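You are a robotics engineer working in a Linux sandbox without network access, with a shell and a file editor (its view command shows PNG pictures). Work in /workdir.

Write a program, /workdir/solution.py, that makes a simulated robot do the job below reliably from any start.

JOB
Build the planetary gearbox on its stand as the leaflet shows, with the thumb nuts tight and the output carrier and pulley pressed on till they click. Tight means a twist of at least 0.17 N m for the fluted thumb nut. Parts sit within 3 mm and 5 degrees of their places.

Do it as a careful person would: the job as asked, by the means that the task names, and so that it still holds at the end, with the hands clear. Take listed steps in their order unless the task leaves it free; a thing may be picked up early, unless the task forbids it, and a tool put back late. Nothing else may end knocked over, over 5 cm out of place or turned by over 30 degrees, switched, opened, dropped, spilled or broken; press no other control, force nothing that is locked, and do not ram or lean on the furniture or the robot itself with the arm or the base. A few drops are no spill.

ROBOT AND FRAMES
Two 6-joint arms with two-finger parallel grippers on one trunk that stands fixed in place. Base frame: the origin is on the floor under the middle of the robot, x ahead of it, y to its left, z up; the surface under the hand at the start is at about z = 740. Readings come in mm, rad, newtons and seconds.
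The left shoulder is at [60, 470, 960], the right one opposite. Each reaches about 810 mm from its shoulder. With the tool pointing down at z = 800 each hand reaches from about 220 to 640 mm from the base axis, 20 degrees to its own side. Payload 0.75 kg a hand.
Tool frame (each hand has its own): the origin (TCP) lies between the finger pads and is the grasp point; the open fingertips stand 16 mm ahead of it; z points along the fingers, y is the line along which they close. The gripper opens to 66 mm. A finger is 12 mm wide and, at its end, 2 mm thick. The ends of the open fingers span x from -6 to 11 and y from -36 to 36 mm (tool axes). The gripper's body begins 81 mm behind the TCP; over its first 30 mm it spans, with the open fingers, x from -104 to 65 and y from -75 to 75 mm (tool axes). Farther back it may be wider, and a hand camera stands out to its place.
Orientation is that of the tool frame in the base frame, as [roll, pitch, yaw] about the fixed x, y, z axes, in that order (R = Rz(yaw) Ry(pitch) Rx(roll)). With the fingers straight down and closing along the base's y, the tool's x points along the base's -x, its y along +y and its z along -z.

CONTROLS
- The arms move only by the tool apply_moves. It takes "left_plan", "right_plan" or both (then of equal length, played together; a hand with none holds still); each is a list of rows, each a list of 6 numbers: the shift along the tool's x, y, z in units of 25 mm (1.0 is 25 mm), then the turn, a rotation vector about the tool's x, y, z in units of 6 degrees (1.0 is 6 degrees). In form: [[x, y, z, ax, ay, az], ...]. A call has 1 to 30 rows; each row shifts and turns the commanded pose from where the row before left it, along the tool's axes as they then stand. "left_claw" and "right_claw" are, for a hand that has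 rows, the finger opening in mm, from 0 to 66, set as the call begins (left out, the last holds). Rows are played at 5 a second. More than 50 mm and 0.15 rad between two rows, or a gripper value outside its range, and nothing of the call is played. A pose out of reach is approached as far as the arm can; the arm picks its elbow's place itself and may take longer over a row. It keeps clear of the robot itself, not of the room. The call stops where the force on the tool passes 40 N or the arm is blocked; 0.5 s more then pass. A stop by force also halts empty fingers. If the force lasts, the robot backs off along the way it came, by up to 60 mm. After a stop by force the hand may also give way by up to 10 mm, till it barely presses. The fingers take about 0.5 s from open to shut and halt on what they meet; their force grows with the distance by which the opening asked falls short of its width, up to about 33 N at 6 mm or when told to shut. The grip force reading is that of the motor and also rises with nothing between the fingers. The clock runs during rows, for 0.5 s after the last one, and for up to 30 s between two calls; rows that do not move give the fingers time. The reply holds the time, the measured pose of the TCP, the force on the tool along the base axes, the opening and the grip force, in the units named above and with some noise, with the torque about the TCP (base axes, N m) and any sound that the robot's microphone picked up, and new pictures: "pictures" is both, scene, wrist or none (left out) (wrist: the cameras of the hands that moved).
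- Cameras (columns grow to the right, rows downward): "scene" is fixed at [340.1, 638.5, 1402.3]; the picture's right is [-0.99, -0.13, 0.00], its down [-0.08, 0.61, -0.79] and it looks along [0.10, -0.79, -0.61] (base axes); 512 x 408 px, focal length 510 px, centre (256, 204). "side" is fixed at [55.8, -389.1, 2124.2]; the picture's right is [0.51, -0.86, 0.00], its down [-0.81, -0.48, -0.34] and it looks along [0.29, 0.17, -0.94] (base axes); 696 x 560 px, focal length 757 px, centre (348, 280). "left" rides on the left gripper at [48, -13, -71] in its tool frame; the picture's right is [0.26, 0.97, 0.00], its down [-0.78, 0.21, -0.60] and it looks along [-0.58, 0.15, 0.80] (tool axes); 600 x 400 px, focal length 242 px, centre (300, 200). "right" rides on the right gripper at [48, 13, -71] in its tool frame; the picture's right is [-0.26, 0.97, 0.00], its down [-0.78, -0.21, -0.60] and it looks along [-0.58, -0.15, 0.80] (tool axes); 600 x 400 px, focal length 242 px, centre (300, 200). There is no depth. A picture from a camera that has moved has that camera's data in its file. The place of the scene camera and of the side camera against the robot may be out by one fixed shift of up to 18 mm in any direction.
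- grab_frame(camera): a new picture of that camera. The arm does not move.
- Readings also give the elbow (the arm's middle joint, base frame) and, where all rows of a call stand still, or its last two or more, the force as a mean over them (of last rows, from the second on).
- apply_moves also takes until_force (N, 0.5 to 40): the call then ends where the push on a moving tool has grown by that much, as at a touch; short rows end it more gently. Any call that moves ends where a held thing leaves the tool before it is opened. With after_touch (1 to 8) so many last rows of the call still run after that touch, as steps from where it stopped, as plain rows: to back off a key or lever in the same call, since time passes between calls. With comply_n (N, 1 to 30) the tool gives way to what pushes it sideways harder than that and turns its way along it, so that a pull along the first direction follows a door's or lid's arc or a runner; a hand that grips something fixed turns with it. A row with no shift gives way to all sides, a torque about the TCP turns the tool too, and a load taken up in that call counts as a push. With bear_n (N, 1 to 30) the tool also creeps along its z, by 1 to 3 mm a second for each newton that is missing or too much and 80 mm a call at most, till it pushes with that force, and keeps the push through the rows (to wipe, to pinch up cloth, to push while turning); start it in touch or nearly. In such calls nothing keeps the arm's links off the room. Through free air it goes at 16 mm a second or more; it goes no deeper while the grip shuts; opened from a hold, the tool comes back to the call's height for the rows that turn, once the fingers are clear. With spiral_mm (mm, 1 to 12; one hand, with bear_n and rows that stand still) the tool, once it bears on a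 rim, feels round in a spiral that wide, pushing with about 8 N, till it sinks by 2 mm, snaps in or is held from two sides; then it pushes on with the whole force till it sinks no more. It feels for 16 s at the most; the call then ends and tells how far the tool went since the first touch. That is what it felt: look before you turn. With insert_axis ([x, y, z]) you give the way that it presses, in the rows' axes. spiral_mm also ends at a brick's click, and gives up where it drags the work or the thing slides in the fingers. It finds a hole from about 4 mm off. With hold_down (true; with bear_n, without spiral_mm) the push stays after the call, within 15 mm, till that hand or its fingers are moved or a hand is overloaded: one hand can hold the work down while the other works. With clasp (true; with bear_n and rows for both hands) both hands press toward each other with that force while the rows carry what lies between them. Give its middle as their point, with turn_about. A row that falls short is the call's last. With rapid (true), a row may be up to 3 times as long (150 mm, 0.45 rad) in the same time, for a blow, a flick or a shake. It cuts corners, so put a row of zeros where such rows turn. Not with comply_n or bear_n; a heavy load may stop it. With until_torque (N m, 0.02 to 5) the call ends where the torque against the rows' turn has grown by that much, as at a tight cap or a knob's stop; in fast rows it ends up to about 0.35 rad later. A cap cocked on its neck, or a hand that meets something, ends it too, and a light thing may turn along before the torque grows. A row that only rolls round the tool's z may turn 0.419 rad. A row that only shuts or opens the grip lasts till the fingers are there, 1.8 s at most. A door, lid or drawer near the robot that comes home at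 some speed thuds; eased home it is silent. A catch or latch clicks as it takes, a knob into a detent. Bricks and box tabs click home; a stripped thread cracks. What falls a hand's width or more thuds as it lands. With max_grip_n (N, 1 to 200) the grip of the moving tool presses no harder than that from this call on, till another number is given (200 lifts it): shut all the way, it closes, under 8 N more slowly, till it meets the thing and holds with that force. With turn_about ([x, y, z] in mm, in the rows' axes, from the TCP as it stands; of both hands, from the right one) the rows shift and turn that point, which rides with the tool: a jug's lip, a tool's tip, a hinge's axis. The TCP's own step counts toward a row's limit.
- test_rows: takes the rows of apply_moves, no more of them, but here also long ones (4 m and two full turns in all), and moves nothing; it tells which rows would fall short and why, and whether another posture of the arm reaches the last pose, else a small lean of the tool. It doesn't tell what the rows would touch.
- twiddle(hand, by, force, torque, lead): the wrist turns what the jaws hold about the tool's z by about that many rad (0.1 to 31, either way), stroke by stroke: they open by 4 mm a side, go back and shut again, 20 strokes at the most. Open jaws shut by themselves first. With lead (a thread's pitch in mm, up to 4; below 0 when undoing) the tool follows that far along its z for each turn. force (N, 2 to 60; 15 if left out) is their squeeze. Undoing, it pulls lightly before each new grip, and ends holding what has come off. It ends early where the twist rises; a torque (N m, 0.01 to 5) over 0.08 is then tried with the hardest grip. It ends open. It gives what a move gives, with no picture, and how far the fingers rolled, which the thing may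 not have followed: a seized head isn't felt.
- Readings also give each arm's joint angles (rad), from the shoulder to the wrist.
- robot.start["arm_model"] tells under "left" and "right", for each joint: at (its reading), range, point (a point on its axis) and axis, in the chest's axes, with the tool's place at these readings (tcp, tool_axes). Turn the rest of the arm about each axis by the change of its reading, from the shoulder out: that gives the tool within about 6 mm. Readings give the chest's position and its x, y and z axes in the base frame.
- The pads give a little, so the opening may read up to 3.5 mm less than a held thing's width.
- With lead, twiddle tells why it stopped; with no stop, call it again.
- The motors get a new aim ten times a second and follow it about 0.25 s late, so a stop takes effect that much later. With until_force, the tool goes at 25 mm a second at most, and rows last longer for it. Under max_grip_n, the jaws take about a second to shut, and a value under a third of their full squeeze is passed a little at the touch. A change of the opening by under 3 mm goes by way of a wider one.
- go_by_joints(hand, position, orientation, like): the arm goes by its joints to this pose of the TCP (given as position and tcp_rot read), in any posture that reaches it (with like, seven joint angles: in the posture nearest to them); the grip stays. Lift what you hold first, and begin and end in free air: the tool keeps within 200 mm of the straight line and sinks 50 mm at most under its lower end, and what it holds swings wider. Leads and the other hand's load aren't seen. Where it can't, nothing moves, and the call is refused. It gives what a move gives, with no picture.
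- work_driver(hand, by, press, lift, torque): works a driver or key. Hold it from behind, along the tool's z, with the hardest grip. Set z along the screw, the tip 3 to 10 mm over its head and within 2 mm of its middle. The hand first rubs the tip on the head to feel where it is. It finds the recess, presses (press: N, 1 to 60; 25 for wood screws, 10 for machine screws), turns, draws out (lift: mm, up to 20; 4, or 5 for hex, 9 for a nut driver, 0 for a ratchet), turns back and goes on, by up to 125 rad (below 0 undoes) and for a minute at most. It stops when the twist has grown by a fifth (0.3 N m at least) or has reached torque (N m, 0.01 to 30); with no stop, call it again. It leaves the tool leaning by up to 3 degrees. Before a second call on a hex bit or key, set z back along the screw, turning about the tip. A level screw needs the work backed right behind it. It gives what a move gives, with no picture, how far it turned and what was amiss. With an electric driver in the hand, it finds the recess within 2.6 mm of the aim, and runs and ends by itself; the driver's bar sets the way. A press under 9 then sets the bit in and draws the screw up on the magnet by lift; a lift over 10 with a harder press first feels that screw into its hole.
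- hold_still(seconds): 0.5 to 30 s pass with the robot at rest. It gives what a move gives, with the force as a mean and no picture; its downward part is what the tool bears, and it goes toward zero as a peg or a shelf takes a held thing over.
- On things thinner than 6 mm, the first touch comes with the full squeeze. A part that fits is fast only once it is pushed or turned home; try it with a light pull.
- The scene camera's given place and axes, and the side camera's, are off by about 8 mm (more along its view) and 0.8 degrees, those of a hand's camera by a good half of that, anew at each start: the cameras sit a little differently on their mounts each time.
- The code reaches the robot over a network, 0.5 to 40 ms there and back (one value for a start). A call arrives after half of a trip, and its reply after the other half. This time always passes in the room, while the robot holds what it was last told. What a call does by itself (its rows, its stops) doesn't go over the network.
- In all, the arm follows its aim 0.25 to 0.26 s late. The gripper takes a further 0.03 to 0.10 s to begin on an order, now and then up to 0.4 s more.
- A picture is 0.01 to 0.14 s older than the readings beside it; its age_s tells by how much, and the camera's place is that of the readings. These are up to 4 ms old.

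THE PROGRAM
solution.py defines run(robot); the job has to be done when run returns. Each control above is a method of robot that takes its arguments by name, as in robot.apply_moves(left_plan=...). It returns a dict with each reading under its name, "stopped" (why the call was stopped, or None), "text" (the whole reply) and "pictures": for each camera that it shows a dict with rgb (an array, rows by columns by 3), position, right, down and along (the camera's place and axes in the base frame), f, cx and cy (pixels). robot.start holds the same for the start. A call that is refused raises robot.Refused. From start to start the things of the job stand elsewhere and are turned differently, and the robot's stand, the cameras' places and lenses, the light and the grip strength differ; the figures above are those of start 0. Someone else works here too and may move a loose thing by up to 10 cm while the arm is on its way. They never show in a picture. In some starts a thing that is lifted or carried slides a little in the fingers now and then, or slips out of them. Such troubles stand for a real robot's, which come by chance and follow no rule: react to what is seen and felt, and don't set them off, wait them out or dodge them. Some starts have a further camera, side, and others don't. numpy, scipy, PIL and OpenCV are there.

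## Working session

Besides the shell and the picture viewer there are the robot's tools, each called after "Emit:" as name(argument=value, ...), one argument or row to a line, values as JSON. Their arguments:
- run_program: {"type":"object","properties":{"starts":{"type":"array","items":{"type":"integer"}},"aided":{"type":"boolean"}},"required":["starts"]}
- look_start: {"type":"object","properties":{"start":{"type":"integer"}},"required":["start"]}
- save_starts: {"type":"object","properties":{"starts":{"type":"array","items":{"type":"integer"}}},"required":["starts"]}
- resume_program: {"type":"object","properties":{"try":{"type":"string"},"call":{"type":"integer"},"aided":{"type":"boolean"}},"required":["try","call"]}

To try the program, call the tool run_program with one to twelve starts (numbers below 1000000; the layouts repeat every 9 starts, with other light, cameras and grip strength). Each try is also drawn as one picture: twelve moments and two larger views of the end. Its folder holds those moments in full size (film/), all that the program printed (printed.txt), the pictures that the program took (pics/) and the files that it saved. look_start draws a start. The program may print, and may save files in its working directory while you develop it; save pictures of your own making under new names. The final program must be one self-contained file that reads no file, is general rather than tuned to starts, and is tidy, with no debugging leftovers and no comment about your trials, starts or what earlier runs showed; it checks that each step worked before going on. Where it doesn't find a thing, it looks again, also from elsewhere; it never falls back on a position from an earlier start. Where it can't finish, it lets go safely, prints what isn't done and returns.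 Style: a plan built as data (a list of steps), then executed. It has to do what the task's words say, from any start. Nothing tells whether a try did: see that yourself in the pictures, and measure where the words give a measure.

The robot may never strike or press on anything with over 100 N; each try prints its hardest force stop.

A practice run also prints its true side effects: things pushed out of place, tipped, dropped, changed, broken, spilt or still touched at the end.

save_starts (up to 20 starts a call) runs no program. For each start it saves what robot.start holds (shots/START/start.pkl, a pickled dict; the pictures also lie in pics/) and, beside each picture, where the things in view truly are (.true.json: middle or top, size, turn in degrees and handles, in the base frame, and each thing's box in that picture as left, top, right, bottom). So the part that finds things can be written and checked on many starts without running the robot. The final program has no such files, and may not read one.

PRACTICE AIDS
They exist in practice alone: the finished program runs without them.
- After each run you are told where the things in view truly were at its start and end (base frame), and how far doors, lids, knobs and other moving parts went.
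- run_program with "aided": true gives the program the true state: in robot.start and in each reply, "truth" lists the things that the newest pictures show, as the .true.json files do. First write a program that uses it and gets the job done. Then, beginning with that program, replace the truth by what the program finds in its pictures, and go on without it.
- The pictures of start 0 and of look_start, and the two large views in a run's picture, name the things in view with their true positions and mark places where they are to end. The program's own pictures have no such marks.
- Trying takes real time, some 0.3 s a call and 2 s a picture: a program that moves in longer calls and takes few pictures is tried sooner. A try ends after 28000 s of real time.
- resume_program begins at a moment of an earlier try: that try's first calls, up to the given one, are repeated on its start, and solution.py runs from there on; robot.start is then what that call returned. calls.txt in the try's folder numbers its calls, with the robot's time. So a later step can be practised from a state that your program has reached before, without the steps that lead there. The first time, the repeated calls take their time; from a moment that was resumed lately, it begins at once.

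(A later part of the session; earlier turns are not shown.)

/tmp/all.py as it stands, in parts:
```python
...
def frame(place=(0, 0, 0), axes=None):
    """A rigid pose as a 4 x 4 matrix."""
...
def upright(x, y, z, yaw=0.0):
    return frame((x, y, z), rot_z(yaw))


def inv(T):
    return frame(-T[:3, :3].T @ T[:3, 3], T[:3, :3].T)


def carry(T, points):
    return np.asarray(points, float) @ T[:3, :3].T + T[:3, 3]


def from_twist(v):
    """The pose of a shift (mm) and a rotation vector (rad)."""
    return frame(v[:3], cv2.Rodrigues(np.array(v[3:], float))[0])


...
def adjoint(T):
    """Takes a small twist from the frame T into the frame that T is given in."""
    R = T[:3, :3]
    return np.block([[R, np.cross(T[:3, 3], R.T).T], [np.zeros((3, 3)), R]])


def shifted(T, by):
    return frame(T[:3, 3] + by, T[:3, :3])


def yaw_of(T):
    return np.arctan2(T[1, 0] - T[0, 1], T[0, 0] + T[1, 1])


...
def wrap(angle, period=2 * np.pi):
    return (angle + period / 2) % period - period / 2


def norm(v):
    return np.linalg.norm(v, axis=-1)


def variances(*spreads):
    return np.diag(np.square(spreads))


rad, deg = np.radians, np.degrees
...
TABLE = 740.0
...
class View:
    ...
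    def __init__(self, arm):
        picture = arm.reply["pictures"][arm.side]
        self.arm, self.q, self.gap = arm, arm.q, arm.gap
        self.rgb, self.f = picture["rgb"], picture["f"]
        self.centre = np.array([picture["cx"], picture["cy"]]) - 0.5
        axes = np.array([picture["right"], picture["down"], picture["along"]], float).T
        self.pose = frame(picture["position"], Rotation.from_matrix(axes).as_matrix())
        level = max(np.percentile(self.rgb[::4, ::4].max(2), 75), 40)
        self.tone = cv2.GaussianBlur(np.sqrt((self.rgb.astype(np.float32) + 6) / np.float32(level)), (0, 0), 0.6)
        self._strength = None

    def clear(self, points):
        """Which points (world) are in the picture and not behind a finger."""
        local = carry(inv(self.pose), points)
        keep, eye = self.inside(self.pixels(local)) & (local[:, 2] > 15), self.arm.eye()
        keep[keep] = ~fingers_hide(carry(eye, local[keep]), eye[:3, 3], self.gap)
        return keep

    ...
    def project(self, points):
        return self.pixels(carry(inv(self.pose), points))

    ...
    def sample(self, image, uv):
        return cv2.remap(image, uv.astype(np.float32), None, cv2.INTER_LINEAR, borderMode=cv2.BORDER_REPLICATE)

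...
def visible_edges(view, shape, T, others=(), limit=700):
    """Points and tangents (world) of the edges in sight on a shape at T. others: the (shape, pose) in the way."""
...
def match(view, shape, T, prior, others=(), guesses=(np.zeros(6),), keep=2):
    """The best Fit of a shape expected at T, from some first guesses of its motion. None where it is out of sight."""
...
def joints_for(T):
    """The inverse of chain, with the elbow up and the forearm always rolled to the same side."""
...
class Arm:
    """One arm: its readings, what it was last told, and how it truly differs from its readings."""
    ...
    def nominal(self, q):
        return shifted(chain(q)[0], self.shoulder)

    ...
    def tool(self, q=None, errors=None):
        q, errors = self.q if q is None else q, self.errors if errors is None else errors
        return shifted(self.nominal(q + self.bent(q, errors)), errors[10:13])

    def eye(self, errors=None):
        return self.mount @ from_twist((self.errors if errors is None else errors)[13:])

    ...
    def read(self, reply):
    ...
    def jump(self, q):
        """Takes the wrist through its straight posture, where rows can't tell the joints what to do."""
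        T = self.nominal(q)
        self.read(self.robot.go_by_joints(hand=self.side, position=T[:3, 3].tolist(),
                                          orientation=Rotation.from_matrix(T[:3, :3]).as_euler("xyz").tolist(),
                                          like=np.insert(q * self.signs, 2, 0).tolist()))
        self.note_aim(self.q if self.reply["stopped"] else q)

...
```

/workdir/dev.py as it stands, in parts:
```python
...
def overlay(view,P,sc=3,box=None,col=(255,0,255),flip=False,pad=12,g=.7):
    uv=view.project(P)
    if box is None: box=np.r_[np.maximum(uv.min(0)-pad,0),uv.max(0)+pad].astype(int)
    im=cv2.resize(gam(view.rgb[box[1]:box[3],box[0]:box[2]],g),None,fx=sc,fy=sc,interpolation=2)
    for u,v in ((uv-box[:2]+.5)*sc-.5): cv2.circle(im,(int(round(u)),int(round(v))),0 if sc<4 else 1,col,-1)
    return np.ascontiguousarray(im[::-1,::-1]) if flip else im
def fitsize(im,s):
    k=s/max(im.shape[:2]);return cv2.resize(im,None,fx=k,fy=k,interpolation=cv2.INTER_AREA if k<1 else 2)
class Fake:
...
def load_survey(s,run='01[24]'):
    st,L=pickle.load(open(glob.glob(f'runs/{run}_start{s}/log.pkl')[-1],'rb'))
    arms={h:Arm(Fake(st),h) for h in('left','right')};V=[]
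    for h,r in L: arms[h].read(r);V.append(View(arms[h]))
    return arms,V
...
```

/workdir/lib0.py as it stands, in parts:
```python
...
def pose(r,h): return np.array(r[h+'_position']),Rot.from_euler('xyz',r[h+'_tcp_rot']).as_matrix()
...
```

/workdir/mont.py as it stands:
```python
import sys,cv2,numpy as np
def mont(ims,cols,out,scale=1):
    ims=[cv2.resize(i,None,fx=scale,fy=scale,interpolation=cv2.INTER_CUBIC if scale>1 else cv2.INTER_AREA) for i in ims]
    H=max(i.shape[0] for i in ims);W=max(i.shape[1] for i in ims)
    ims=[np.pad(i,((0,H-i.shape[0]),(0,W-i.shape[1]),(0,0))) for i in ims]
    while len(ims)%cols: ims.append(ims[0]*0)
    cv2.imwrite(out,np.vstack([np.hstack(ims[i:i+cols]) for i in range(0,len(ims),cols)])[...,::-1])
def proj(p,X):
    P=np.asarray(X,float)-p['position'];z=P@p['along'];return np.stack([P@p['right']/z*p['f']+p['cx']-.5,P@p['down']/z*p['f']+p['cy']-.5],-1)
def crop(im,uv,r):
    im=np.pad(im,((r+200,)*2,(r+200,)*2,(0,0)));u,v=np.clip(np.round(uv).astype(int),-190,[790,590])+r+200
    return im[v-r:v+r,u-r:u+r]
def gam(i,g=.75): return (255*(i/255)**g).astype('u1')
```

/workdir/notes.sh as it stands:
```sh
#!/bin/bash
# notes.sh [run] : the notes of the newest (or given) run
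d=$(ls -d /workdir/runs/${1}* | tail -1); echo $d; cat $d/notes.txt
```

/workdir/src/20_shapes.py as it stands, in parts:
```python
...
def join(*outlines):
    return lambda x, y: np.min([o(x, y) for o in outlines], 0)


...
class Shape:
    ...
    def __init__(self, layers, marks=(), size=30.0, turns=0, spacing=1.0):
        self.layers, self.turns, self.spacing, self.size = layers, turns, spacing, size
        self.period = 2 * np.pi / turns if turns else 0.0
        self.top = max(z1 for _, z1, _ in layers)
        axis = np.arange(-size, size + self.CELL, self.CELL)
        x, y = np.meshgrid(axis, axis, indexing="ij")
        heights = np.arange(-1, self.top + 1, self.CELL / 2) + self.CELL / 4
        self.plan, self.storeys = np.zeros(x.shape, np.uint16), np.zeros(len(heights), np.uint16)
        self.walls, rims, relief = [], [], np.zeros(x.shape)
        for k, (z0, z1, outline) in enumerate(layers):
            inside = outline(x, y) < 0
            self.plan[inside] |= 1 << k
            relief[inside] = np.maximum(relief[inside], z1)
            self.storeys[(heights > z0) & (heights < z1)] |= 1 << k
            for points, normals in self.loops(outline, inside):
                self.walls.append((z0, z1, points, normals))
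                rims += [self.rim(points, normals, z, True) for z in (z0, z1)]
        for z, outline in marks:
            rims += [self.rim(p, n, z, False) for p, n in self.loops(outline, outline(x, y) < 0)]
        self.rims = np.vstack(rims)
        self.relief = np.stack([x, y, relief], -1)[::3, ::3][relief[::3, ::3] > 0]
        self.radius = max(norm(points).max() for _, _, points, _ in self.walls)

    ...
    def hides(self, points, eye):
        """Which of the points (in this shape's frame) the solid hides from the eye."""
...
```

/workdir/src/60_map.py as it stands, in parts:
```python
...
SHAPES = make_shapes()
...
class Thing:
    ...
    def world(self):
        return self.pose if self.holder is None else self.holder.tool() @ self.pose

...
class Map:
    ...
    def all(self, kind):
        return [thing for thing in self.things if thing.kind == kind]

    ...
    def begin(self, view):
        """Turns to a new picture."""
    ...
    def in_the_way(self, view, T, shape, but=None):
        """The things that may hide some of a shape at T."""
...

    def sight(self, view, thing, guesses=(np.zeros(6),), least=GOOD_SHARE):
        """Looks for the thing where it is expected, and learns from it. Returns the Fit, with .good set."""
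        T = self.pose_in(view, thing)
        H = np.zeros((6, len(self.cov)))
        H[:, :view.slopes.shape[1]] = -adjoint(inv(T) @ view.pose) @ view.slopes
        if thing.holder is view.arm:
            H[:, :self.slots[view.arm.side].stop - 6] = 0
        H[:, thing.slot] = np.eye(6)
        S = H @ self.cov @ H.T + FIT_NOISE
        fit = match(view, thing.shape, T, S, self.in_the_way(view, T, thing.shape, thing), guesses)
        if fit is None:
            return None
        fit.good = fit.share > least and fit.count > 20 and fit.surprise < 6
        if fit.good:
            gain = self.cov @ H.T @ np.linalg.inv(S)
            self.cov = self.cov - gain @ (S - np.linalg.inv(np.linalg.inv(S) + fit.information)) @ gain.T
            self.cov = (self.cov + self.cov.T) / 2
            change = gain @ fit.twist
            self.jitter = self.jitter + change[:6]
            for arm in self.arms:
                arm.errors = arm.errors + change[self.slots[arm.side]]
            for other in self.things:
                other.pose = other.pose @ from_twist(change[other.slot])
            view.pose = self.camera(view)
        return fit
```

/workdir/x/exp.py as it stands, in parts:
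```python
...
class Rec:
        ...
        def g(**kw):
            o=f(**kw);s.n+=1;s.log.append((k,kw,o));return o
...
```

View /workdir/v/a.png

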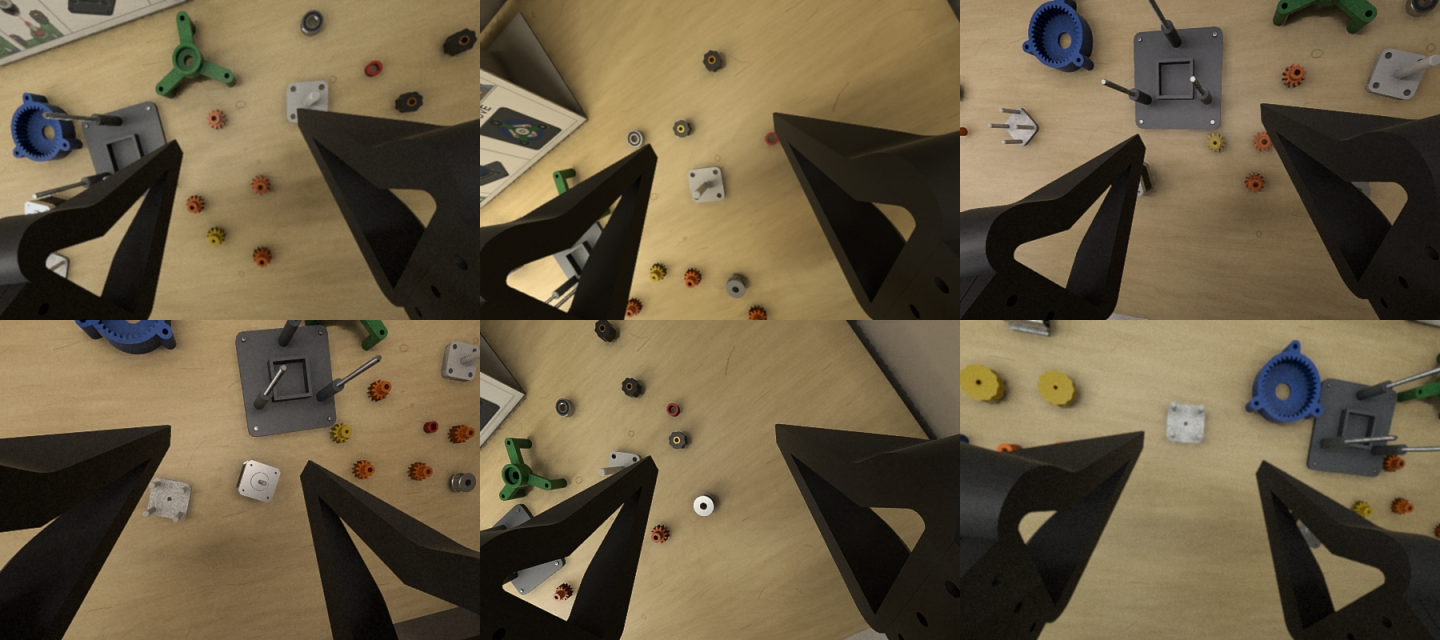

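```bash
cd /workdir; ./notes.sh 018 | sed -n '/PICK sun/,/sun0_picked/p' | cut -c1-200; python3 - <<'E'
s=open('src/20_shapes.py').read()
s=s.replace("""        self.radius = max(""","""        sides = [np.c_[p, np.full(len(p), z)] for z0, z1, p, _ in self.walls for z in np.arange(z0, z1, 1.0)]
        self.cloud = np.vstack([self.relief, *sides])
        self.radius = max(""")
open('src/20_shapes.py','w').write(s)
E
cat > src/65_finding.py <<'E'


# ---------------------------------------------------------------- finding things by colour and outline

# Log ratios of red to green and of green to blue, less those of the table.
COLOURS = {"table": (0, 0), "grey": (-0.11, -0.27), "blue": (-0.42, -0.7), "green": (-0.5, 0.15),
           "orange": (0.38, 0.22), "red": (0.62, -0.14), "yellow": (0.05, 0.46)}
COLOUR_OF = {"ring": "blue", "bridge": "green", "planet": "orange", "collar": "red", "sun": "yellow"}
COUNTS = {kind: {"planet": 4, "nut": 3}.get(kind, 1) for kind in SHAPES}


def colour_code(kind):
    return list(COLOURS).index(COLOUR_OF.get(kind, "grey"))


def disc_kernel(radius):
    return cv2.getStructuringElement(cv2.MORPH_ELLIPSE, (2 * radius + 1,) * 2)


class Ground:
    """A picture laid out on the table's plane, as a grid of colour codes: 0 for the table, -1 where unseen."""
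    STEP, CELLS = 1.25, 480

    def __init__(self, view):
        self.eye = view.pose[:3, 3]
        self.corner = self.eye[:2] - self.STEP * self.CELLS / 2
        points = self.points(np.moveaxis(np.indices((self.CELLS,) * 2), 0, -1))
        coarse = points[1::3, 1::3]
        seen = view.clear(coarse.reshape(-1, 3)).reshape(coarse.shape[:2]) & (norm(coarse - self.eye) < 1.65 * (self.eye[2] - TABLE))
        seen = cv2.erode(np.kron(seen, np.ones((3, 3), np.uint8)), disc_kernel(3)) > 0
        logs = np.log(cv2.GaussianBlur(view.sample(view.rgb, view.project(points)).astype(np.float32), (0, 0), 0.8) + 4)
        tint, light = -np.diff(logs, axis=-1), logs.mean(-1)
        self.codes = np.full(seen.shape, -1)
        if seen.sum() < 500:
            return
        usual = np.median(tint[seen], axis=0)
        plain = (seen & (norm(tint - usual) < 0.1)).astype(np.float32)
        weight = cv2.blur(plain, (61, 61))[..., None]
        tint -= (cv2.blur(tint * plain[..., None], (61, 61)) + 0.02 * usual) / (weight + 0.02)
        self.codes[seen] = norm(tint[seen][:, None] - np.array(list(COLOURS.values()))).argmin(1)
        self.codes[seen & (self.codes == 0) & (light < np.median(light[seen]) - 0.9)] = 1

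    def points(self, cells):
        xy = self.corner + self.STEP * np.asarray(cells, float)
        return np.concatenate([xy, np.full(xy.shape[:-1] + (1,), TABLE)], -1)

    def cover(self, shape, T):
        """The cells that a shape at T hides."""
        p = carry(T, shape.cloud[::2])
        xy = self.eye[:2] + (p[:, :2] - self.eye[:2]) * ((self.eye[2] - TABLE) / np.maximum(self.eye[2] - p[:, 2:], 10))
        cells = np.round((xy - self.corner) / self.STEP).astype(int)
        mask = np.zeros(self.codes.shape, np.uint8)
        mask[tuple(cells[((cells >= 0) & (cells < self.CELLS)).all(1)].T)] = 1
        return cv2.morphologyEx(mask, cv2.MORPH_CLOSE, disc_kernel(2)) > 0

    def bare(self, thing):
        """Whether the table shows where the thing should be."""
        codes = self.codes[self.cover(thing.shape, thing.world)]
        return (codes >= 0).sum() > 0.5 * len(codes) > 0 and (codes == 0).sum() > 0.6 * (codes >= 0).sum()

    def blobs(self, known):
        """The patches of one colour outside the known cells, largest first, each with its code."""
        found = []
        for family in (("grey",), ("blue",), ("green",), ("orange", "red"), ("yellow",)):
            codes = [list(COLOURS).index(name) for name in family]
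            mask = (np.isin(self.codes, codes) & ~known).astype(np.uint8)
            mask = cv2.morphologyEx(cv2.morphologyEx(mask, cv2.MORPH_CLOSE, disc_kernel(2)), cv2.MORPH_OPEN, disc_kernel(2))
            count, labels, stats, _ = cv2.connectedComponentsWithStats(mask)
            found += [(stats[k, 4], codes, labels == k) for k in range(1, count) if 60 < stats[k, 4] < 22000]
        return [blob[1:] for blob in sorted(found, key=lambda blob: -blob[0])]

    def overlap(self, blob, cover):
        cover = cover & (self.codes >= 0)
        return (blob & cover).sum() / max((blob | cover).sum(), 1)

    def lay(self, shape, blob, stance_):
        """The shape's pose, in this stance and at each of some yaws, that centres its cover on the blob."""
        middle = self.points(np.argwhere(blob).mean(0))
        yaws = np.arange(0, shape.period - 0.01, min(rad(15), shape.period / 3)) if shape.period else [0.0]
        for yaw in yaws:
            T = upright(*middle, yaw) @ stance_
            for _ in range(2):
                cells = np.argwhere(self.cover(shape, T))
                if len(cells):
                    T = shifted(T, 0.9 * (middle - self.points(cells.mean(0))))
            yield self.overlap(blob, self.cover(shape, T)), T


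def recognise(world, view, ground, blob, kinds):
    """The kind and pose of the part that fills a blob, or None."""
    best_score, best = 0, None
    for kind in kinds:
        shape = SHAPES[kind]
        if not 0.4 < blob.sum() * ground.STEP ** 2 / (0.36 * len(shape.relief)) < 3.5:
            continue
        for overlap, T in sorted(ground.lay(shape, blob, np.eye(4)), key=lambda laid: -laid[0])[:4]:
            if overlap < 0.45:
                break
            doubt = variances(3, 3, 0.05, 0.001, 0.001, 0.12) + world.doubt(view, T)
            fit = match(view, shape, T, doubt, world.in_the_way(view, T, shape), keep=1)
            if fit is not None and fit.share > 0.52 and fit.count > 25:
                overlap = ground.overlap(blob, ground.cover(shape, fit.pose))
                if overlap > 0.55 and fit.share + 0.5 * overlap > best_score:
                    best_score, best = fit.share + 0.5 * overlap, (kind, upright(*fit.pose[:2, 3], TABLE, yaw_of(fit.pose)))
    return best and (*best, best_score)
E
python3 - <<'E'
s=open('src/60_map.py').read()
s=s.replace('''    def sight(self''','''    def doubt(self, view, T):
        """How unsure the camera's pose is, as a covariance of motions in the frame T."""
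        H = adjoint(inv(T) @ view.pose) @ view.slopes
        return H @ self.cov[:H.shape[1], :H.shape[1]] @ H.T

    def sight(self''')
open('src/60_map.py','w').write(s)
E
cat > /tmp/d1.py <<'E'
from dev import *
PAL=np.array([[200,180,130],[110,110,110],[0,0,255],[0,200,0],[255,130,0],[255,0,0],[255,255,0],[0,0,0]],'u1')
ims=[]
for s in map(int,sys.argv[1:]):
    arms,V=load_survey(s);things,poses,cal=pickle.load(open(f'/tmp/cal{s}.pkl','rb'))
    for h,a in arms.items(): a.mount,a.errors=cal[h]
    m=Map(list(arms.values()));m.cov*=.003
    for i,v in enumerate(V):
        t0=time.time();m.begin(v);v.pose=poses[i];g=Ground(v);t1=time.time();out=[]
        if i in(1,5,7,8): ims.append(PAL[g.codes][::-1,::-1][40:-40,:])
        for codes,b in g.blobs(np.zeros(g.codes.shape,bool)):
            r=recognise(m,v,g,b,[k for k in SHAPES if colour_code(k) in codes])
            c=g.points(np.argwhere(b).mean(0));k0,T0=min(things,key=lambda t:norm(t[1][:3,3]-(r[1][:3,3] if r else c)));d=norm(T0[:3,3]-(r[1][:3,3] if r else c))
            if r: out.append(f"{r[0][:3]}{r[2]:.2f}"+('' if k0==r[0] and d<2.5 and abs(wrap(yaw_of(T0)-yaw_of(r[1]),SHAPES[k0].period or 1e-3))<.1 else f'!!{k0}{d:.0f}'))
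            elif d<20: out.append(f'({k0[:3]})')
        print(s,i,f'{t1-t0:.1f} {time.time()-t1:.1f}',' '.join(out))
mont(ims,4,'v/a.png',.8)
E
./py /tmp/d1.py 2 7
```

```text
[161] PICK sun right 81.3 46.0 31.6
[163] look sta:0.73/1.2 rin:0.74/0.9 car:0.77/1.1 mot:0.78/0.2 sun:0.71/0.8 pla:0.68/1.5 pla:0.71/1.5 jit -0.0 0.1 -0.1
[165] look sta:0.74/2.3 sun:0.07/1.6 pla:0.70/1.1 jit -0.1 -0.4 0.4
[166] miss 1.8 1.9 -0.4 | 0.5 -0.1 -0.2 F -2.3 -1.3 2.2 gap 31.8
[167] look sun:0.06/1.1 pla:0.68/1.7 jit -0.1 -0.2 0.2
[170] miss 0.4 -0.1 0.2 | 0.0 -0.0 -0.1 F -4.0 -0.9 1.5 gap 31.8
[171] closed miss 0.3 -0.2 0.3 | 0.0 -0.0 -0.1 F -1.6 -1.0 1.1 gap 0.0
[173] look sta:0.67/1.1 rin:0.48/1.0 mot:0.53/0.3 sun*:0.13/1.3 jit -0.2 0.2 0.1
[173] in hand change 0.0 0.0 0.0 -0.0 0.0 -0.0 gap 0.0 464.3 -67.8 770.9 None
[174] MARK sun0_picked
2 0 0.1 1.9 car1.11 (mot)
2 1 0.1 2.2 sta1.17 rin1.07 car1.09 mot1.06
2 2 0.1 2.3 sta1.14 (rin) car1.14 mot1.15 pla1.08 pla0.90 sun1.09 pla0.99!!planet4
2 3 0.1 1.0 car1.08 (mot)
2 4 0.1 1.0 (pul) pla1.01!!planet5 sun1.05!!sun3 pla1.04!!planet3 pla0.95 (pla)
2 5 0.1 2.0 out0.96 pul0.99 (bri) pla1.04!!planet4 nut1.06!!nut3 nut0.94!!bearing3 (pla) (nut) col0.92 (nut)
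2 6 0.1 2.2 out1.08 pul1.00 pla0.97!!planet3 bea1.16 sun1.03 nut0.94
2 7 0.1 2.9 bri0.96 out1.13 sun1.03 pla1.01 pla0.99 nut1.03 pla0.94 (bea) pla0.88 col1.07 nut1.00
2 8 0.1 3.1 sta1.14 rin1.00 out1.11 (mot) pla1.01 pla1.05 sun1.03 (bri) (pla) (pla)
2 9 0.1 1.9 (mot) pla1.01 pla0.95 (sun) (pla)
2 10 0.1 1.9 car1.04 pla1.04 (mot) pla1.04 (mot) (pla)
7 0 0.1 1.9 car1.11 (mot)
7 1 0.1 1.5 sta1.18 rin1.14 car1.16
7 2 0.1 1.5 sta1.19 mot1.12 (rin) (pla) (pla) (pla)
7 3 0.1 0.7 car1.09
7 4 0.1 0.9 pul1.16 sun1.17 pla1.16 pla1.17
7 5 0.1 1.7 pul1.15 pla1.12 nut1.10 bea1.01 (nut) (nut) (col)
7 6 0.1 2.1 out1.19 pul1.11 pla1.16 pla1.17 sun1.17 bea1.10 nut1.00 (nut)
7 7 0.1 3.3 bri1.10 sun1.16 pla1.13 pla1.10 pla1.06 nut1.10 col1.21 nut0.85!!bearing4
7 8 0.1 3.8 sta1.20 rin1.11 mot1.16 out1.15 sun1.14 pla1.08 pla1.07 (car)
7 9 0.1 2.3 mot1.21 pla1.14 pla1.12 pla1.07 sun0.99
7 10 0.1 1.9 mot1.26 car1.13 pla1.09
```

View /workdir/v/a.png

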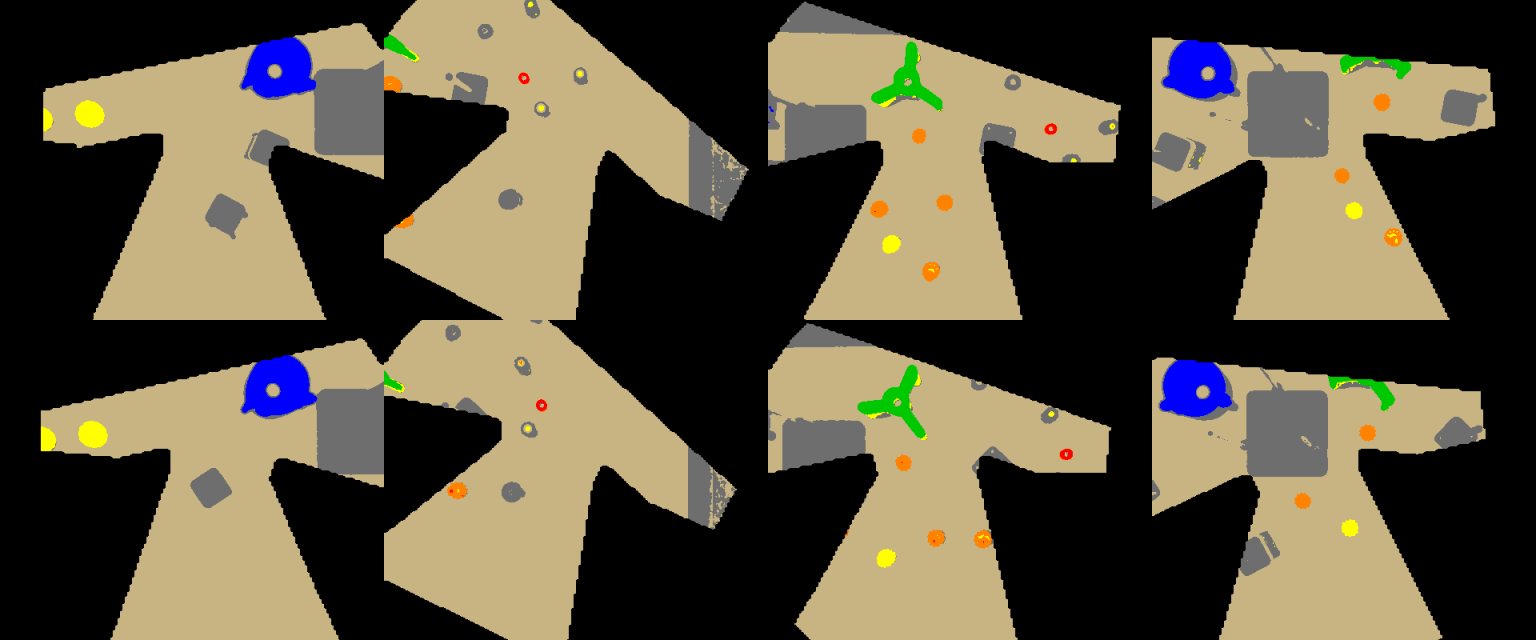

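```bash
cd /workdir; python3 - <<'E'
s=open('src/65_finding.py').read()
s=s.replace('''class Ground:''','''def filled(mask):
    """The mask with its cracks closed and its holes filled."""
    mask = cv2.morphologyEx(mask.astype(np.uint8), cv2.MORPH_CLOSE, disc_kernel(2))
    return cv2.drawContours(mask, cv2.findContours(mask, cv2.RETR_EXTERNAL, cv2.CHAIN_APPROX_SIMPLE)[0], -1, 1, cv2.FILLED)


class Ground:''')
s=s.replace("        return cv2.morphologyEx(mask, cv2.MORPH_CLOSE, disc_kernel(2)) > 0\n","        return filled(mask) > 0\n")
s=s.replace('''            mask = (np.isin(self.codes, codes) & ~known).astype(np.uint8)
            mask = cv2.morphologyEx(cv2.morphologyEx(mask, cv2.MORPH_CLOSE, disc_kernel(2)), cv2.MORPH_OPEN, disc_kernel(2))
''','''            mask = cv2.morphologyEx(filled(np.isin(self.codes, codes) & ~known), cv2.MORPH_OPEN, disc_kernel(2))
''')
s=s.replace('''if 60 < stats[k, 4] < 22000]''','''if 60 < stats[k, 4] < 22000]''')
s=s.replace("blob.sum() * ground.STEP ** 2 / (0.36 * len(shape.relief)) < 3.5","blob.sum() * ground.STEP ** 2 / (0.36 * len(shape.relief)) < 4.5")
s=s.replace("if overlap > 0.55 and fit.share + 0.5 * overlap > best_score:","if overlap > 0.6 and fit.share + 0.5 * overlap > best_score:")
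open('src/65_finding.py','w').write(s)
E
sed -i 's/d<2.5/d<6/' /tmp/d1.py; ./py /tmp/d1.py 0 1 2 3 4 5 6 7 8 > /tmp/o.txt; grep -o '[a-z]*[0-9.]*!![a-z0-9]*' /tmp/o.txt | tr '\n' ' '; echo; for s in 0 1 2 3 4 5 6 7 8; do grep "^$s " /tmp/o.txt | tr ' ' '\n' | grep -E '^[a-z]{3}[0-9]' | grep -v '!!' | awk '{k=substr($0,1,3);v=substr($0,4);n[k]++;if(v>m[k])m[k]=v}END{for(k in n)printf "%s:%d/%s ",k,n[k],m[k];print ""}'; done
```

```text
nut0.94!!bearing3 nut0.92!!bearing3 nut0.92!!bearing4 nut0.94!!bearing1 col0.95!!planet1 col0.94!!planet0 nut0.93!!bearing2 nut0.85!!bearing4 nut0.89!!bearing4 
nut:7/1.19 car:2/1.17 mot:3/1.26 pul:3/1.26 rin:4/1.17 bri:3/1.15 out:3/1.21 sta:4/1.23 sun:5/1.18 pla:19/1.23 bea:5/1.27 col:3/1.23 
nut:5/1.19 car:5/1.19 pul:4/1.19 mot:4/1.25 bri:1/1.14 out:3/1.22 sta:3/1.23 sun:3/1.11 pla:19/1.20 col:3/1.22 bea:2/1.08 
nut:7/1.10 car:5/1.14 pul:2/1.00 mot:2/1.15 rin:2/1.08 bri:1/0.97 out:4/1.13 sta:3/1.17 sun:5/1.09 pla:18/1.08 bea:1/1.18 col:3/1.11 
nut:6/1.10 car:5/1.12 pul:5/1.12 rin:2/1.09 mot:5/1.19 bri:1/1.00 out:4/1.15 sta:4/1.16 sun:8/1.11 pla:21/1.15 bea:2/1.11 col:2/1.17 
nut:7/1.06 car:4/1.10 pul:2/0.99 mot:4/1.24 rin:2/1.08 bri:4/1.03 out:4/1.13 sta:4/1.15 sun:4/1.08 pla:16/1.07 bea:1/1.15 col:3/1.05 
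nut:7/1.16 car:3/1.13 pul:5/1.16 mot:3/1.18 rin:2/1.10 bri:1/1.12 out:4/1.20 sta:3/1.20 sun:6/1.14 pla:18/1.16 bea:3/1.21 col:3/1.21 
nut:7/1.10 car:5/1.20 pul:3/1.04 mot:4/1.20 bri:1/0.98 out:3/1.17 sta:3/1.21 sun:4/1.15 pla:19/1.17 bea:1/1.07 col:4/1.16 
nut:7/1.17 car:4/1.16 pul:3/1.16 mot:4/1.26 rin:2/1.14 bri:1/1.10 out:2/1.21 sta:3/1.21 sun:5/1.17 pla:14/1.17 col:3/1.21 bea:2/1.12 
nut:6/1.11 car:2/1.09 pul:3/1.05 rin:3/1.03 mot:4/1.09 bri:1/0.99 out:4/1.15 sta:2/1.15 sun:4/1.01 pla:16/1.08 col:2/1.16 bea:1/1.15 
```

```bash
cd /workdir; grep '!!' /tmp/o.txt | awk '{printf "%s,%s ",$1,$2}'; cat > /tmp/d2.py <<'E'
from dev import *
ims=[]
for line in open('/tmp/o.txt'):
    if '!!' not in line: continue
    s,i=map(int,line.split()[:2])
    arms,V=load_survey(s);things,poses,cal=pickle.load(open(f'/tmp/cal{s}.pkl','rb'))
    for h,a in arms.items(): a.mount,a.errors=cal[h]
    m=Map(list(arms.values()));m.cov*=.003;v=V[i];m.begin(v);v.pose=poses[i];g=Ground(v)
    for codes,b in g.blobs(np.zeros(g.codes.shape,bool)):
        r=recognise(m,v,g,b,[k for k in SHAPES if colour_code(k) in codes])
        if not r: continue
        k0,T0=min(things,key=lambda t:norm(t[1][:3,3]-r[1][:3,3]))
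        if k0!=r[0]:
            f=match(v,SHAPES[k0],T0,variances(3,3,.05,.001,.001,.1));print(s,i,k0,round(f.share,2),round(g.overlap(b,g.cover(SHAPES[k0],f.pose)),2),round(g.overlap(b,g.cover(SHAPES[r[0]],r[1])),2),np.bincount(g.codes[b]+1,minlength=8),round(norm(T0[:2,3]-v.pose[:2,3])))
            ims.append(fitsize(overlay(v,visible_edges(v,SHAPES[k0],f.pose)[0][::2],6,pad=8),160))
mont(ims,9,'v/a.png')
E
./py /tmp/d2.py
```

```text
2,5 2,7 4,5 4,7 5,7 5,9 6,5 7,7 8,5 2 5 bearing 0.61 0.61 0.63 [  0  20 275   0   0   0   0   0] 239
2 7 bearing 0.54 0.74 0.78 [  0  43 280   0   0   0   0   0] 143
4 5 bearing 0.55 0.64 0.65 [  0  11 303   0   0   0   0   0] 263
4 7 bearing 0.51 0.79 0.82 [  0  34 305   0   0   0   0   0] 134
5 7 planet 0.66 0.6 0.77 [  0  20   0   0   0 225   0   0] 57
5 9 planet 0.64 0.56 0.81 [  0   6   0   0   0 219   5   0] 57
6 5 bearing 0.58 0.59 0.59 [  0  17 288   0   0   0   0   0] 273
7 7 bearing 0.73 0.58 0.57 [  0   3 154   0   0   0   0   0] 151
8 5 bearing 0.54 0.63 0.65 [  0  11 301   0   0   0   0   0] 238
```

View /workdir/v/a.png

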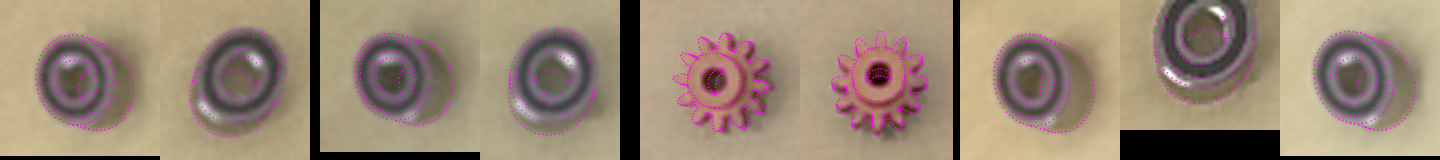

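```bash
cd /workdir; python3 - <<'E'
s=open('src/65_finding.py').read()
s=s.replace('''COUNTS = {''','''TELLTALES = {"nut": (("yellow", "orange"), 0.008), "collar": (("red",), 0.15)}      # colours, and their least share
COUNTS = {''')
s=s.replace('''        shape = SHAPES[kind]
        if not 0.4''','''        shape, (names, least) = SHAPES[kind], TELLTALES.get(kind, ((), 0))
        if np.isin(ground.codes[blob], [list(COLOURS).index(name) for name in names]).mean() < least:
            continue
        if not 0.4''')
s=s.replace("if overlap > 0.6 and","if overlap > 0.55 and").replace("fit.share > 0.52","fit.share > 0.5")
open('src/65_finding.py','w').write(s)
E
./py /tmp/d1.py 0 1 2 3 4 5 6 7 8 > /tmp/o.txt; grep -o '[a-z]*[0-9.]*!![a-z0-9]*' /tmp/o.txt | tr '\n' ' '; echo; for s in 0 1 2 3 4 5 6 7 8; do grep "^$s " /tmp/o.txt | tr ' ' '\n' | grep -E '^(nut|bea|col)[0-9]' | grep -v '!!' | awk '{k=substr($0,1,3);v=substr($0,4);n[k]++;if(v>m[k])m[k]=v}END{for(k in n)printf "%s:%d/%s ",k,n[k],m[k];print ""}'; done
```

```text
nut:6/1.19 bea:5/1.27 col:3/1.23 
nut:5/1.19 col:3/1.22 bea:2/1.08 
nut:7/1.10 col:3/1.11 bea:3/1.18 
nut:6/1.10 bea:2/1.11 col:2/1.17 
nut:7/1.06 col:3/1.05 bea:3/1.15 
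nut:7/1.16 bea:3/1.21 col:3/1.21 
nut:5/1.10 bea:2/1.07 col:4/1.16 
nut:6/1.17 col:3/1.21 bea:3/1.12 
nut:6/1.11 col:2/1.16 bea:2/1.15 
```

```bash
cd /workdir; cat > /tmp/a1.py <<'E'
from dev import *
def replay(files):
    L=[]
    for f,n in files: L+=pickle.load(open(f,'rb'))[:n]
    return L
L=replay([('runs/016_start1/log.pkl',31),('runs/018_start1/log.pkl',999)])
st=pickle.load(open('shots/1/start.pkl','rb'));A={h:Arm(Fake(st),h) for h in('left','right')};cmd={h:A[h].nominal(A[h].q) for h in A}
for i,(k,kw,o) in enumerate(L):
    h=kw.get('hand') or ('left' if 'left_plan' in kw else 'right');a=A[h];q0=a.q;a.read(o);c0=joints_for(shifted(cmd[h],-a.shoulder))
    if k=='go_by_joints': cmd[h]=frame(kw['position'],Rotation.from_euler('xyz',kw['orientation']).as_matrix())
    else:
        for r in kw[h+'_plan']: cmd[h]=cmd[h]@from_twist(np.array(r)*np.repeat([25,rad(6)],3))
    c=joints_for(shifted(cmd[h],-a.shoulder))
    if 57<i<100 or 121<i<133 or 160<i<172: print(i+1,h[0],len(kw.get(h+'_plan',[])),'r',round(norm(a.tool()[:2,3]-a.shoulder[:2])),'dc',np.round((c-c0)*1000).astype(int),'c-q',np.round((c-a.q)*1000).astype(int))
E
./py /tmp/a1.py | grep -v 'dc \[0 0 0 0 0 0\]' | tr -s ' '
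```

```text
59 l 20 r 683 dc [ 343 1146 -1590 -676 20 1079] c-q [ 2 6 -5 12 -5 2]
61 l 6 r 683 dc [ -1 212 53 309 -225 -343] c-q [ 0 14 -18 22 6 -8]
63 l 4 r 685 dc [ 1 32 -9 47 -16 -50] c-q [ 0 7 -7 11 2 2]
65 l 2 r 682 dc [ 1 16 -1 10 4 -1] c-q [ 1 6 -7 21 10 -9]
66 l 2 r 682 dc [ 1 2 -2 9 5 -7] c-q [ 2 5 -3 31 -2 -19]
67 l 2 r 683 dc [ 1 0 10 9 -12 -8] c-q [ 3 4 5 30 1 -20]
68 l 2 r 680 dc [ 0 0 0 4 9 -5] c-q [ 2 4 1 39 -2 -28]
69 l 2 r 683 dc [ -3 0 -12 6 -6 -6] c-q [ 0 4 -8 14 6 -1]
70 l 2 r 682 dc [ -2 0 -1 -12 12 13] c-q [ -2 3 -9 21 13 -10]
71 l 2 r 681 dc [-1 0 -3 -1 7 0] c-q [ -3 3 -10 24 6 -14]
72 l 2 r 683 dc [ -1 0 -1 4 -10 -5] c-q [ -1 3 -1 37 -5 -27]
74 l 4 r 686 dc [ -1 -101 17 -104 36 97] c-q [ 0 -29 4 17 0 -6]
76 l 5 r 685 dc [ 0 -183 -63 -274 195 292] c-q [ -4 -29 -12 23 6 -16]
77 l 7 r 705 dc [-368 220 -373 133 323 -239] c-q [ 4 4 0 13 -3 -7]
79 l 2 r 706 dc [ 3 30 57 42 -66 -63] c-q [ 2 7 6 10 -2 -3]
81 l 3 r 707 dc [ -2 2 6 10 -13 -13] c-q [-1 7 8 9 -4 -4]
83 l 2 r 705 dc [ 0 18 11 8 -6 -5] c-q [-1 7 4 7 -1 -5]
84 l 2 r 704 dc [ -1 4 -10 0 3 -3] c-q [ -2 -1 10 13 -11 -8]
85 l 2 r 705 dc [-1 0 -3 -3 1 7] c-q [ -3 -2 9 11 -10 -9]
86 l 2 r 705 dc [-1 0 -3 3 2 -4] c-q [ -3 -2 8 14 -10 -13]
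87 l 2 r 705 dc [ 0 0 -2 0 2 -1] c-q [ -2 -2 4 16 -6 -11]
88 l 2 r 705 dc [ 0 0 -3 1 3 4] c-q [-2 -2 2 7 -4 -3]
89 l 2 r 704 dc [ 0 0 -3 -10 3 4] c-q [-2 -2 1 11 -5 -5]
90 l 2 r 705 dc [ 2 0 -1 7 -5 -4] c-q [ 0 -2 0 13 -7 -4]
92 l 2 r 704 dc [ 0 0 -2 -4 8 7] c-q [ 1 -2 -2 10 -4 -4]
93 l 2 r 704 dc [ 0 0 -3 0 2 -4] c-q [ 1 -2 -5 11 -4 -10]
94 l 2 r 704 dc [ 0 0 -2 4 -4 -3] c-q [ 1 -2 -6 14 -5 -10]
95 l 2 r 704 dc [ 0 0 -2 0 6 3] c-q [ 1 -2 -3 12 -6 -6]
96 l 2 r 705 dc [ 0 0 11 -4 -7 0] c-q [ 1 -2 9 7 -13 -3]
97 l 2 r 705 dc [ 0 0 3 -2 -2 3] c-q [ 1 -3 4 4 -5 -2]
98 l 2 r 704 dc [ 0 0 -12 -3 10 1] c-q [ 1 -2 -3 5 -3 -4]
100 l 2 r 705 dc [ 0 0 15 7 -11 -9] c-q [ 2 -3 8 10 -5 -6]
123 l 11 r 515 dc [-161 -574 1058 398 -3 -837] c-q [ -5 -14 9 14 -3 -14]
125 l 6 r 516 dc [ 1 284 32 253 -136 -368] c-q [-2 12 -7 8 -1 -2]
127 l 4 r 515 dc [ 0 53 -3 47 -13 -64] c-q [-1 14 -7 5 1 -1]
129 l 2 r 512 dc [-1 23 -2 8 4 -6] c-q [-2 14 -7 4 2 0]
130 l 2 r 512 dc [-1 5 -1 1 -4 -1] c-q [-2 12 -7 1 -2 5]
132 l 4 r 517 dc [ 2 -123 19 -64 18 85] c-q [ 1 -14 2 -1 7 3]
162 r 25 r 559 dc [ -50 902 -1027 -1371 1399 182] c-q [ -4 -6 -15 2 4 -2]
164 r 6 r 556 dc [ 2 267 44 383 -137 -474] c-q [ 0 -6 -16 8 1 0]
166 r 2 r 557 dc [ 0 38 -8 45 -5 -54] c-q [ 0 -7 -12 11 1 -4]
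168 r 2 r 559 dc [ 0 3 -3 9 -1 -4] c-q [ 0 -9 -11 0 -1 3]
169 r 2 r 559 dc [ 1 3 -2 -5 0 -1] c-q [ 2 -6 -13 -5 -2 2]
170 r 2 r 559 dc [ 0 2 -2 -2 0 -1] c-q [ 2 -7 -12 -2 -3 1]
172 r 4 r 559 dc [ -2 -99 25 -87 19 105] c-q [ -1 -32 0 5 1 -5]
```

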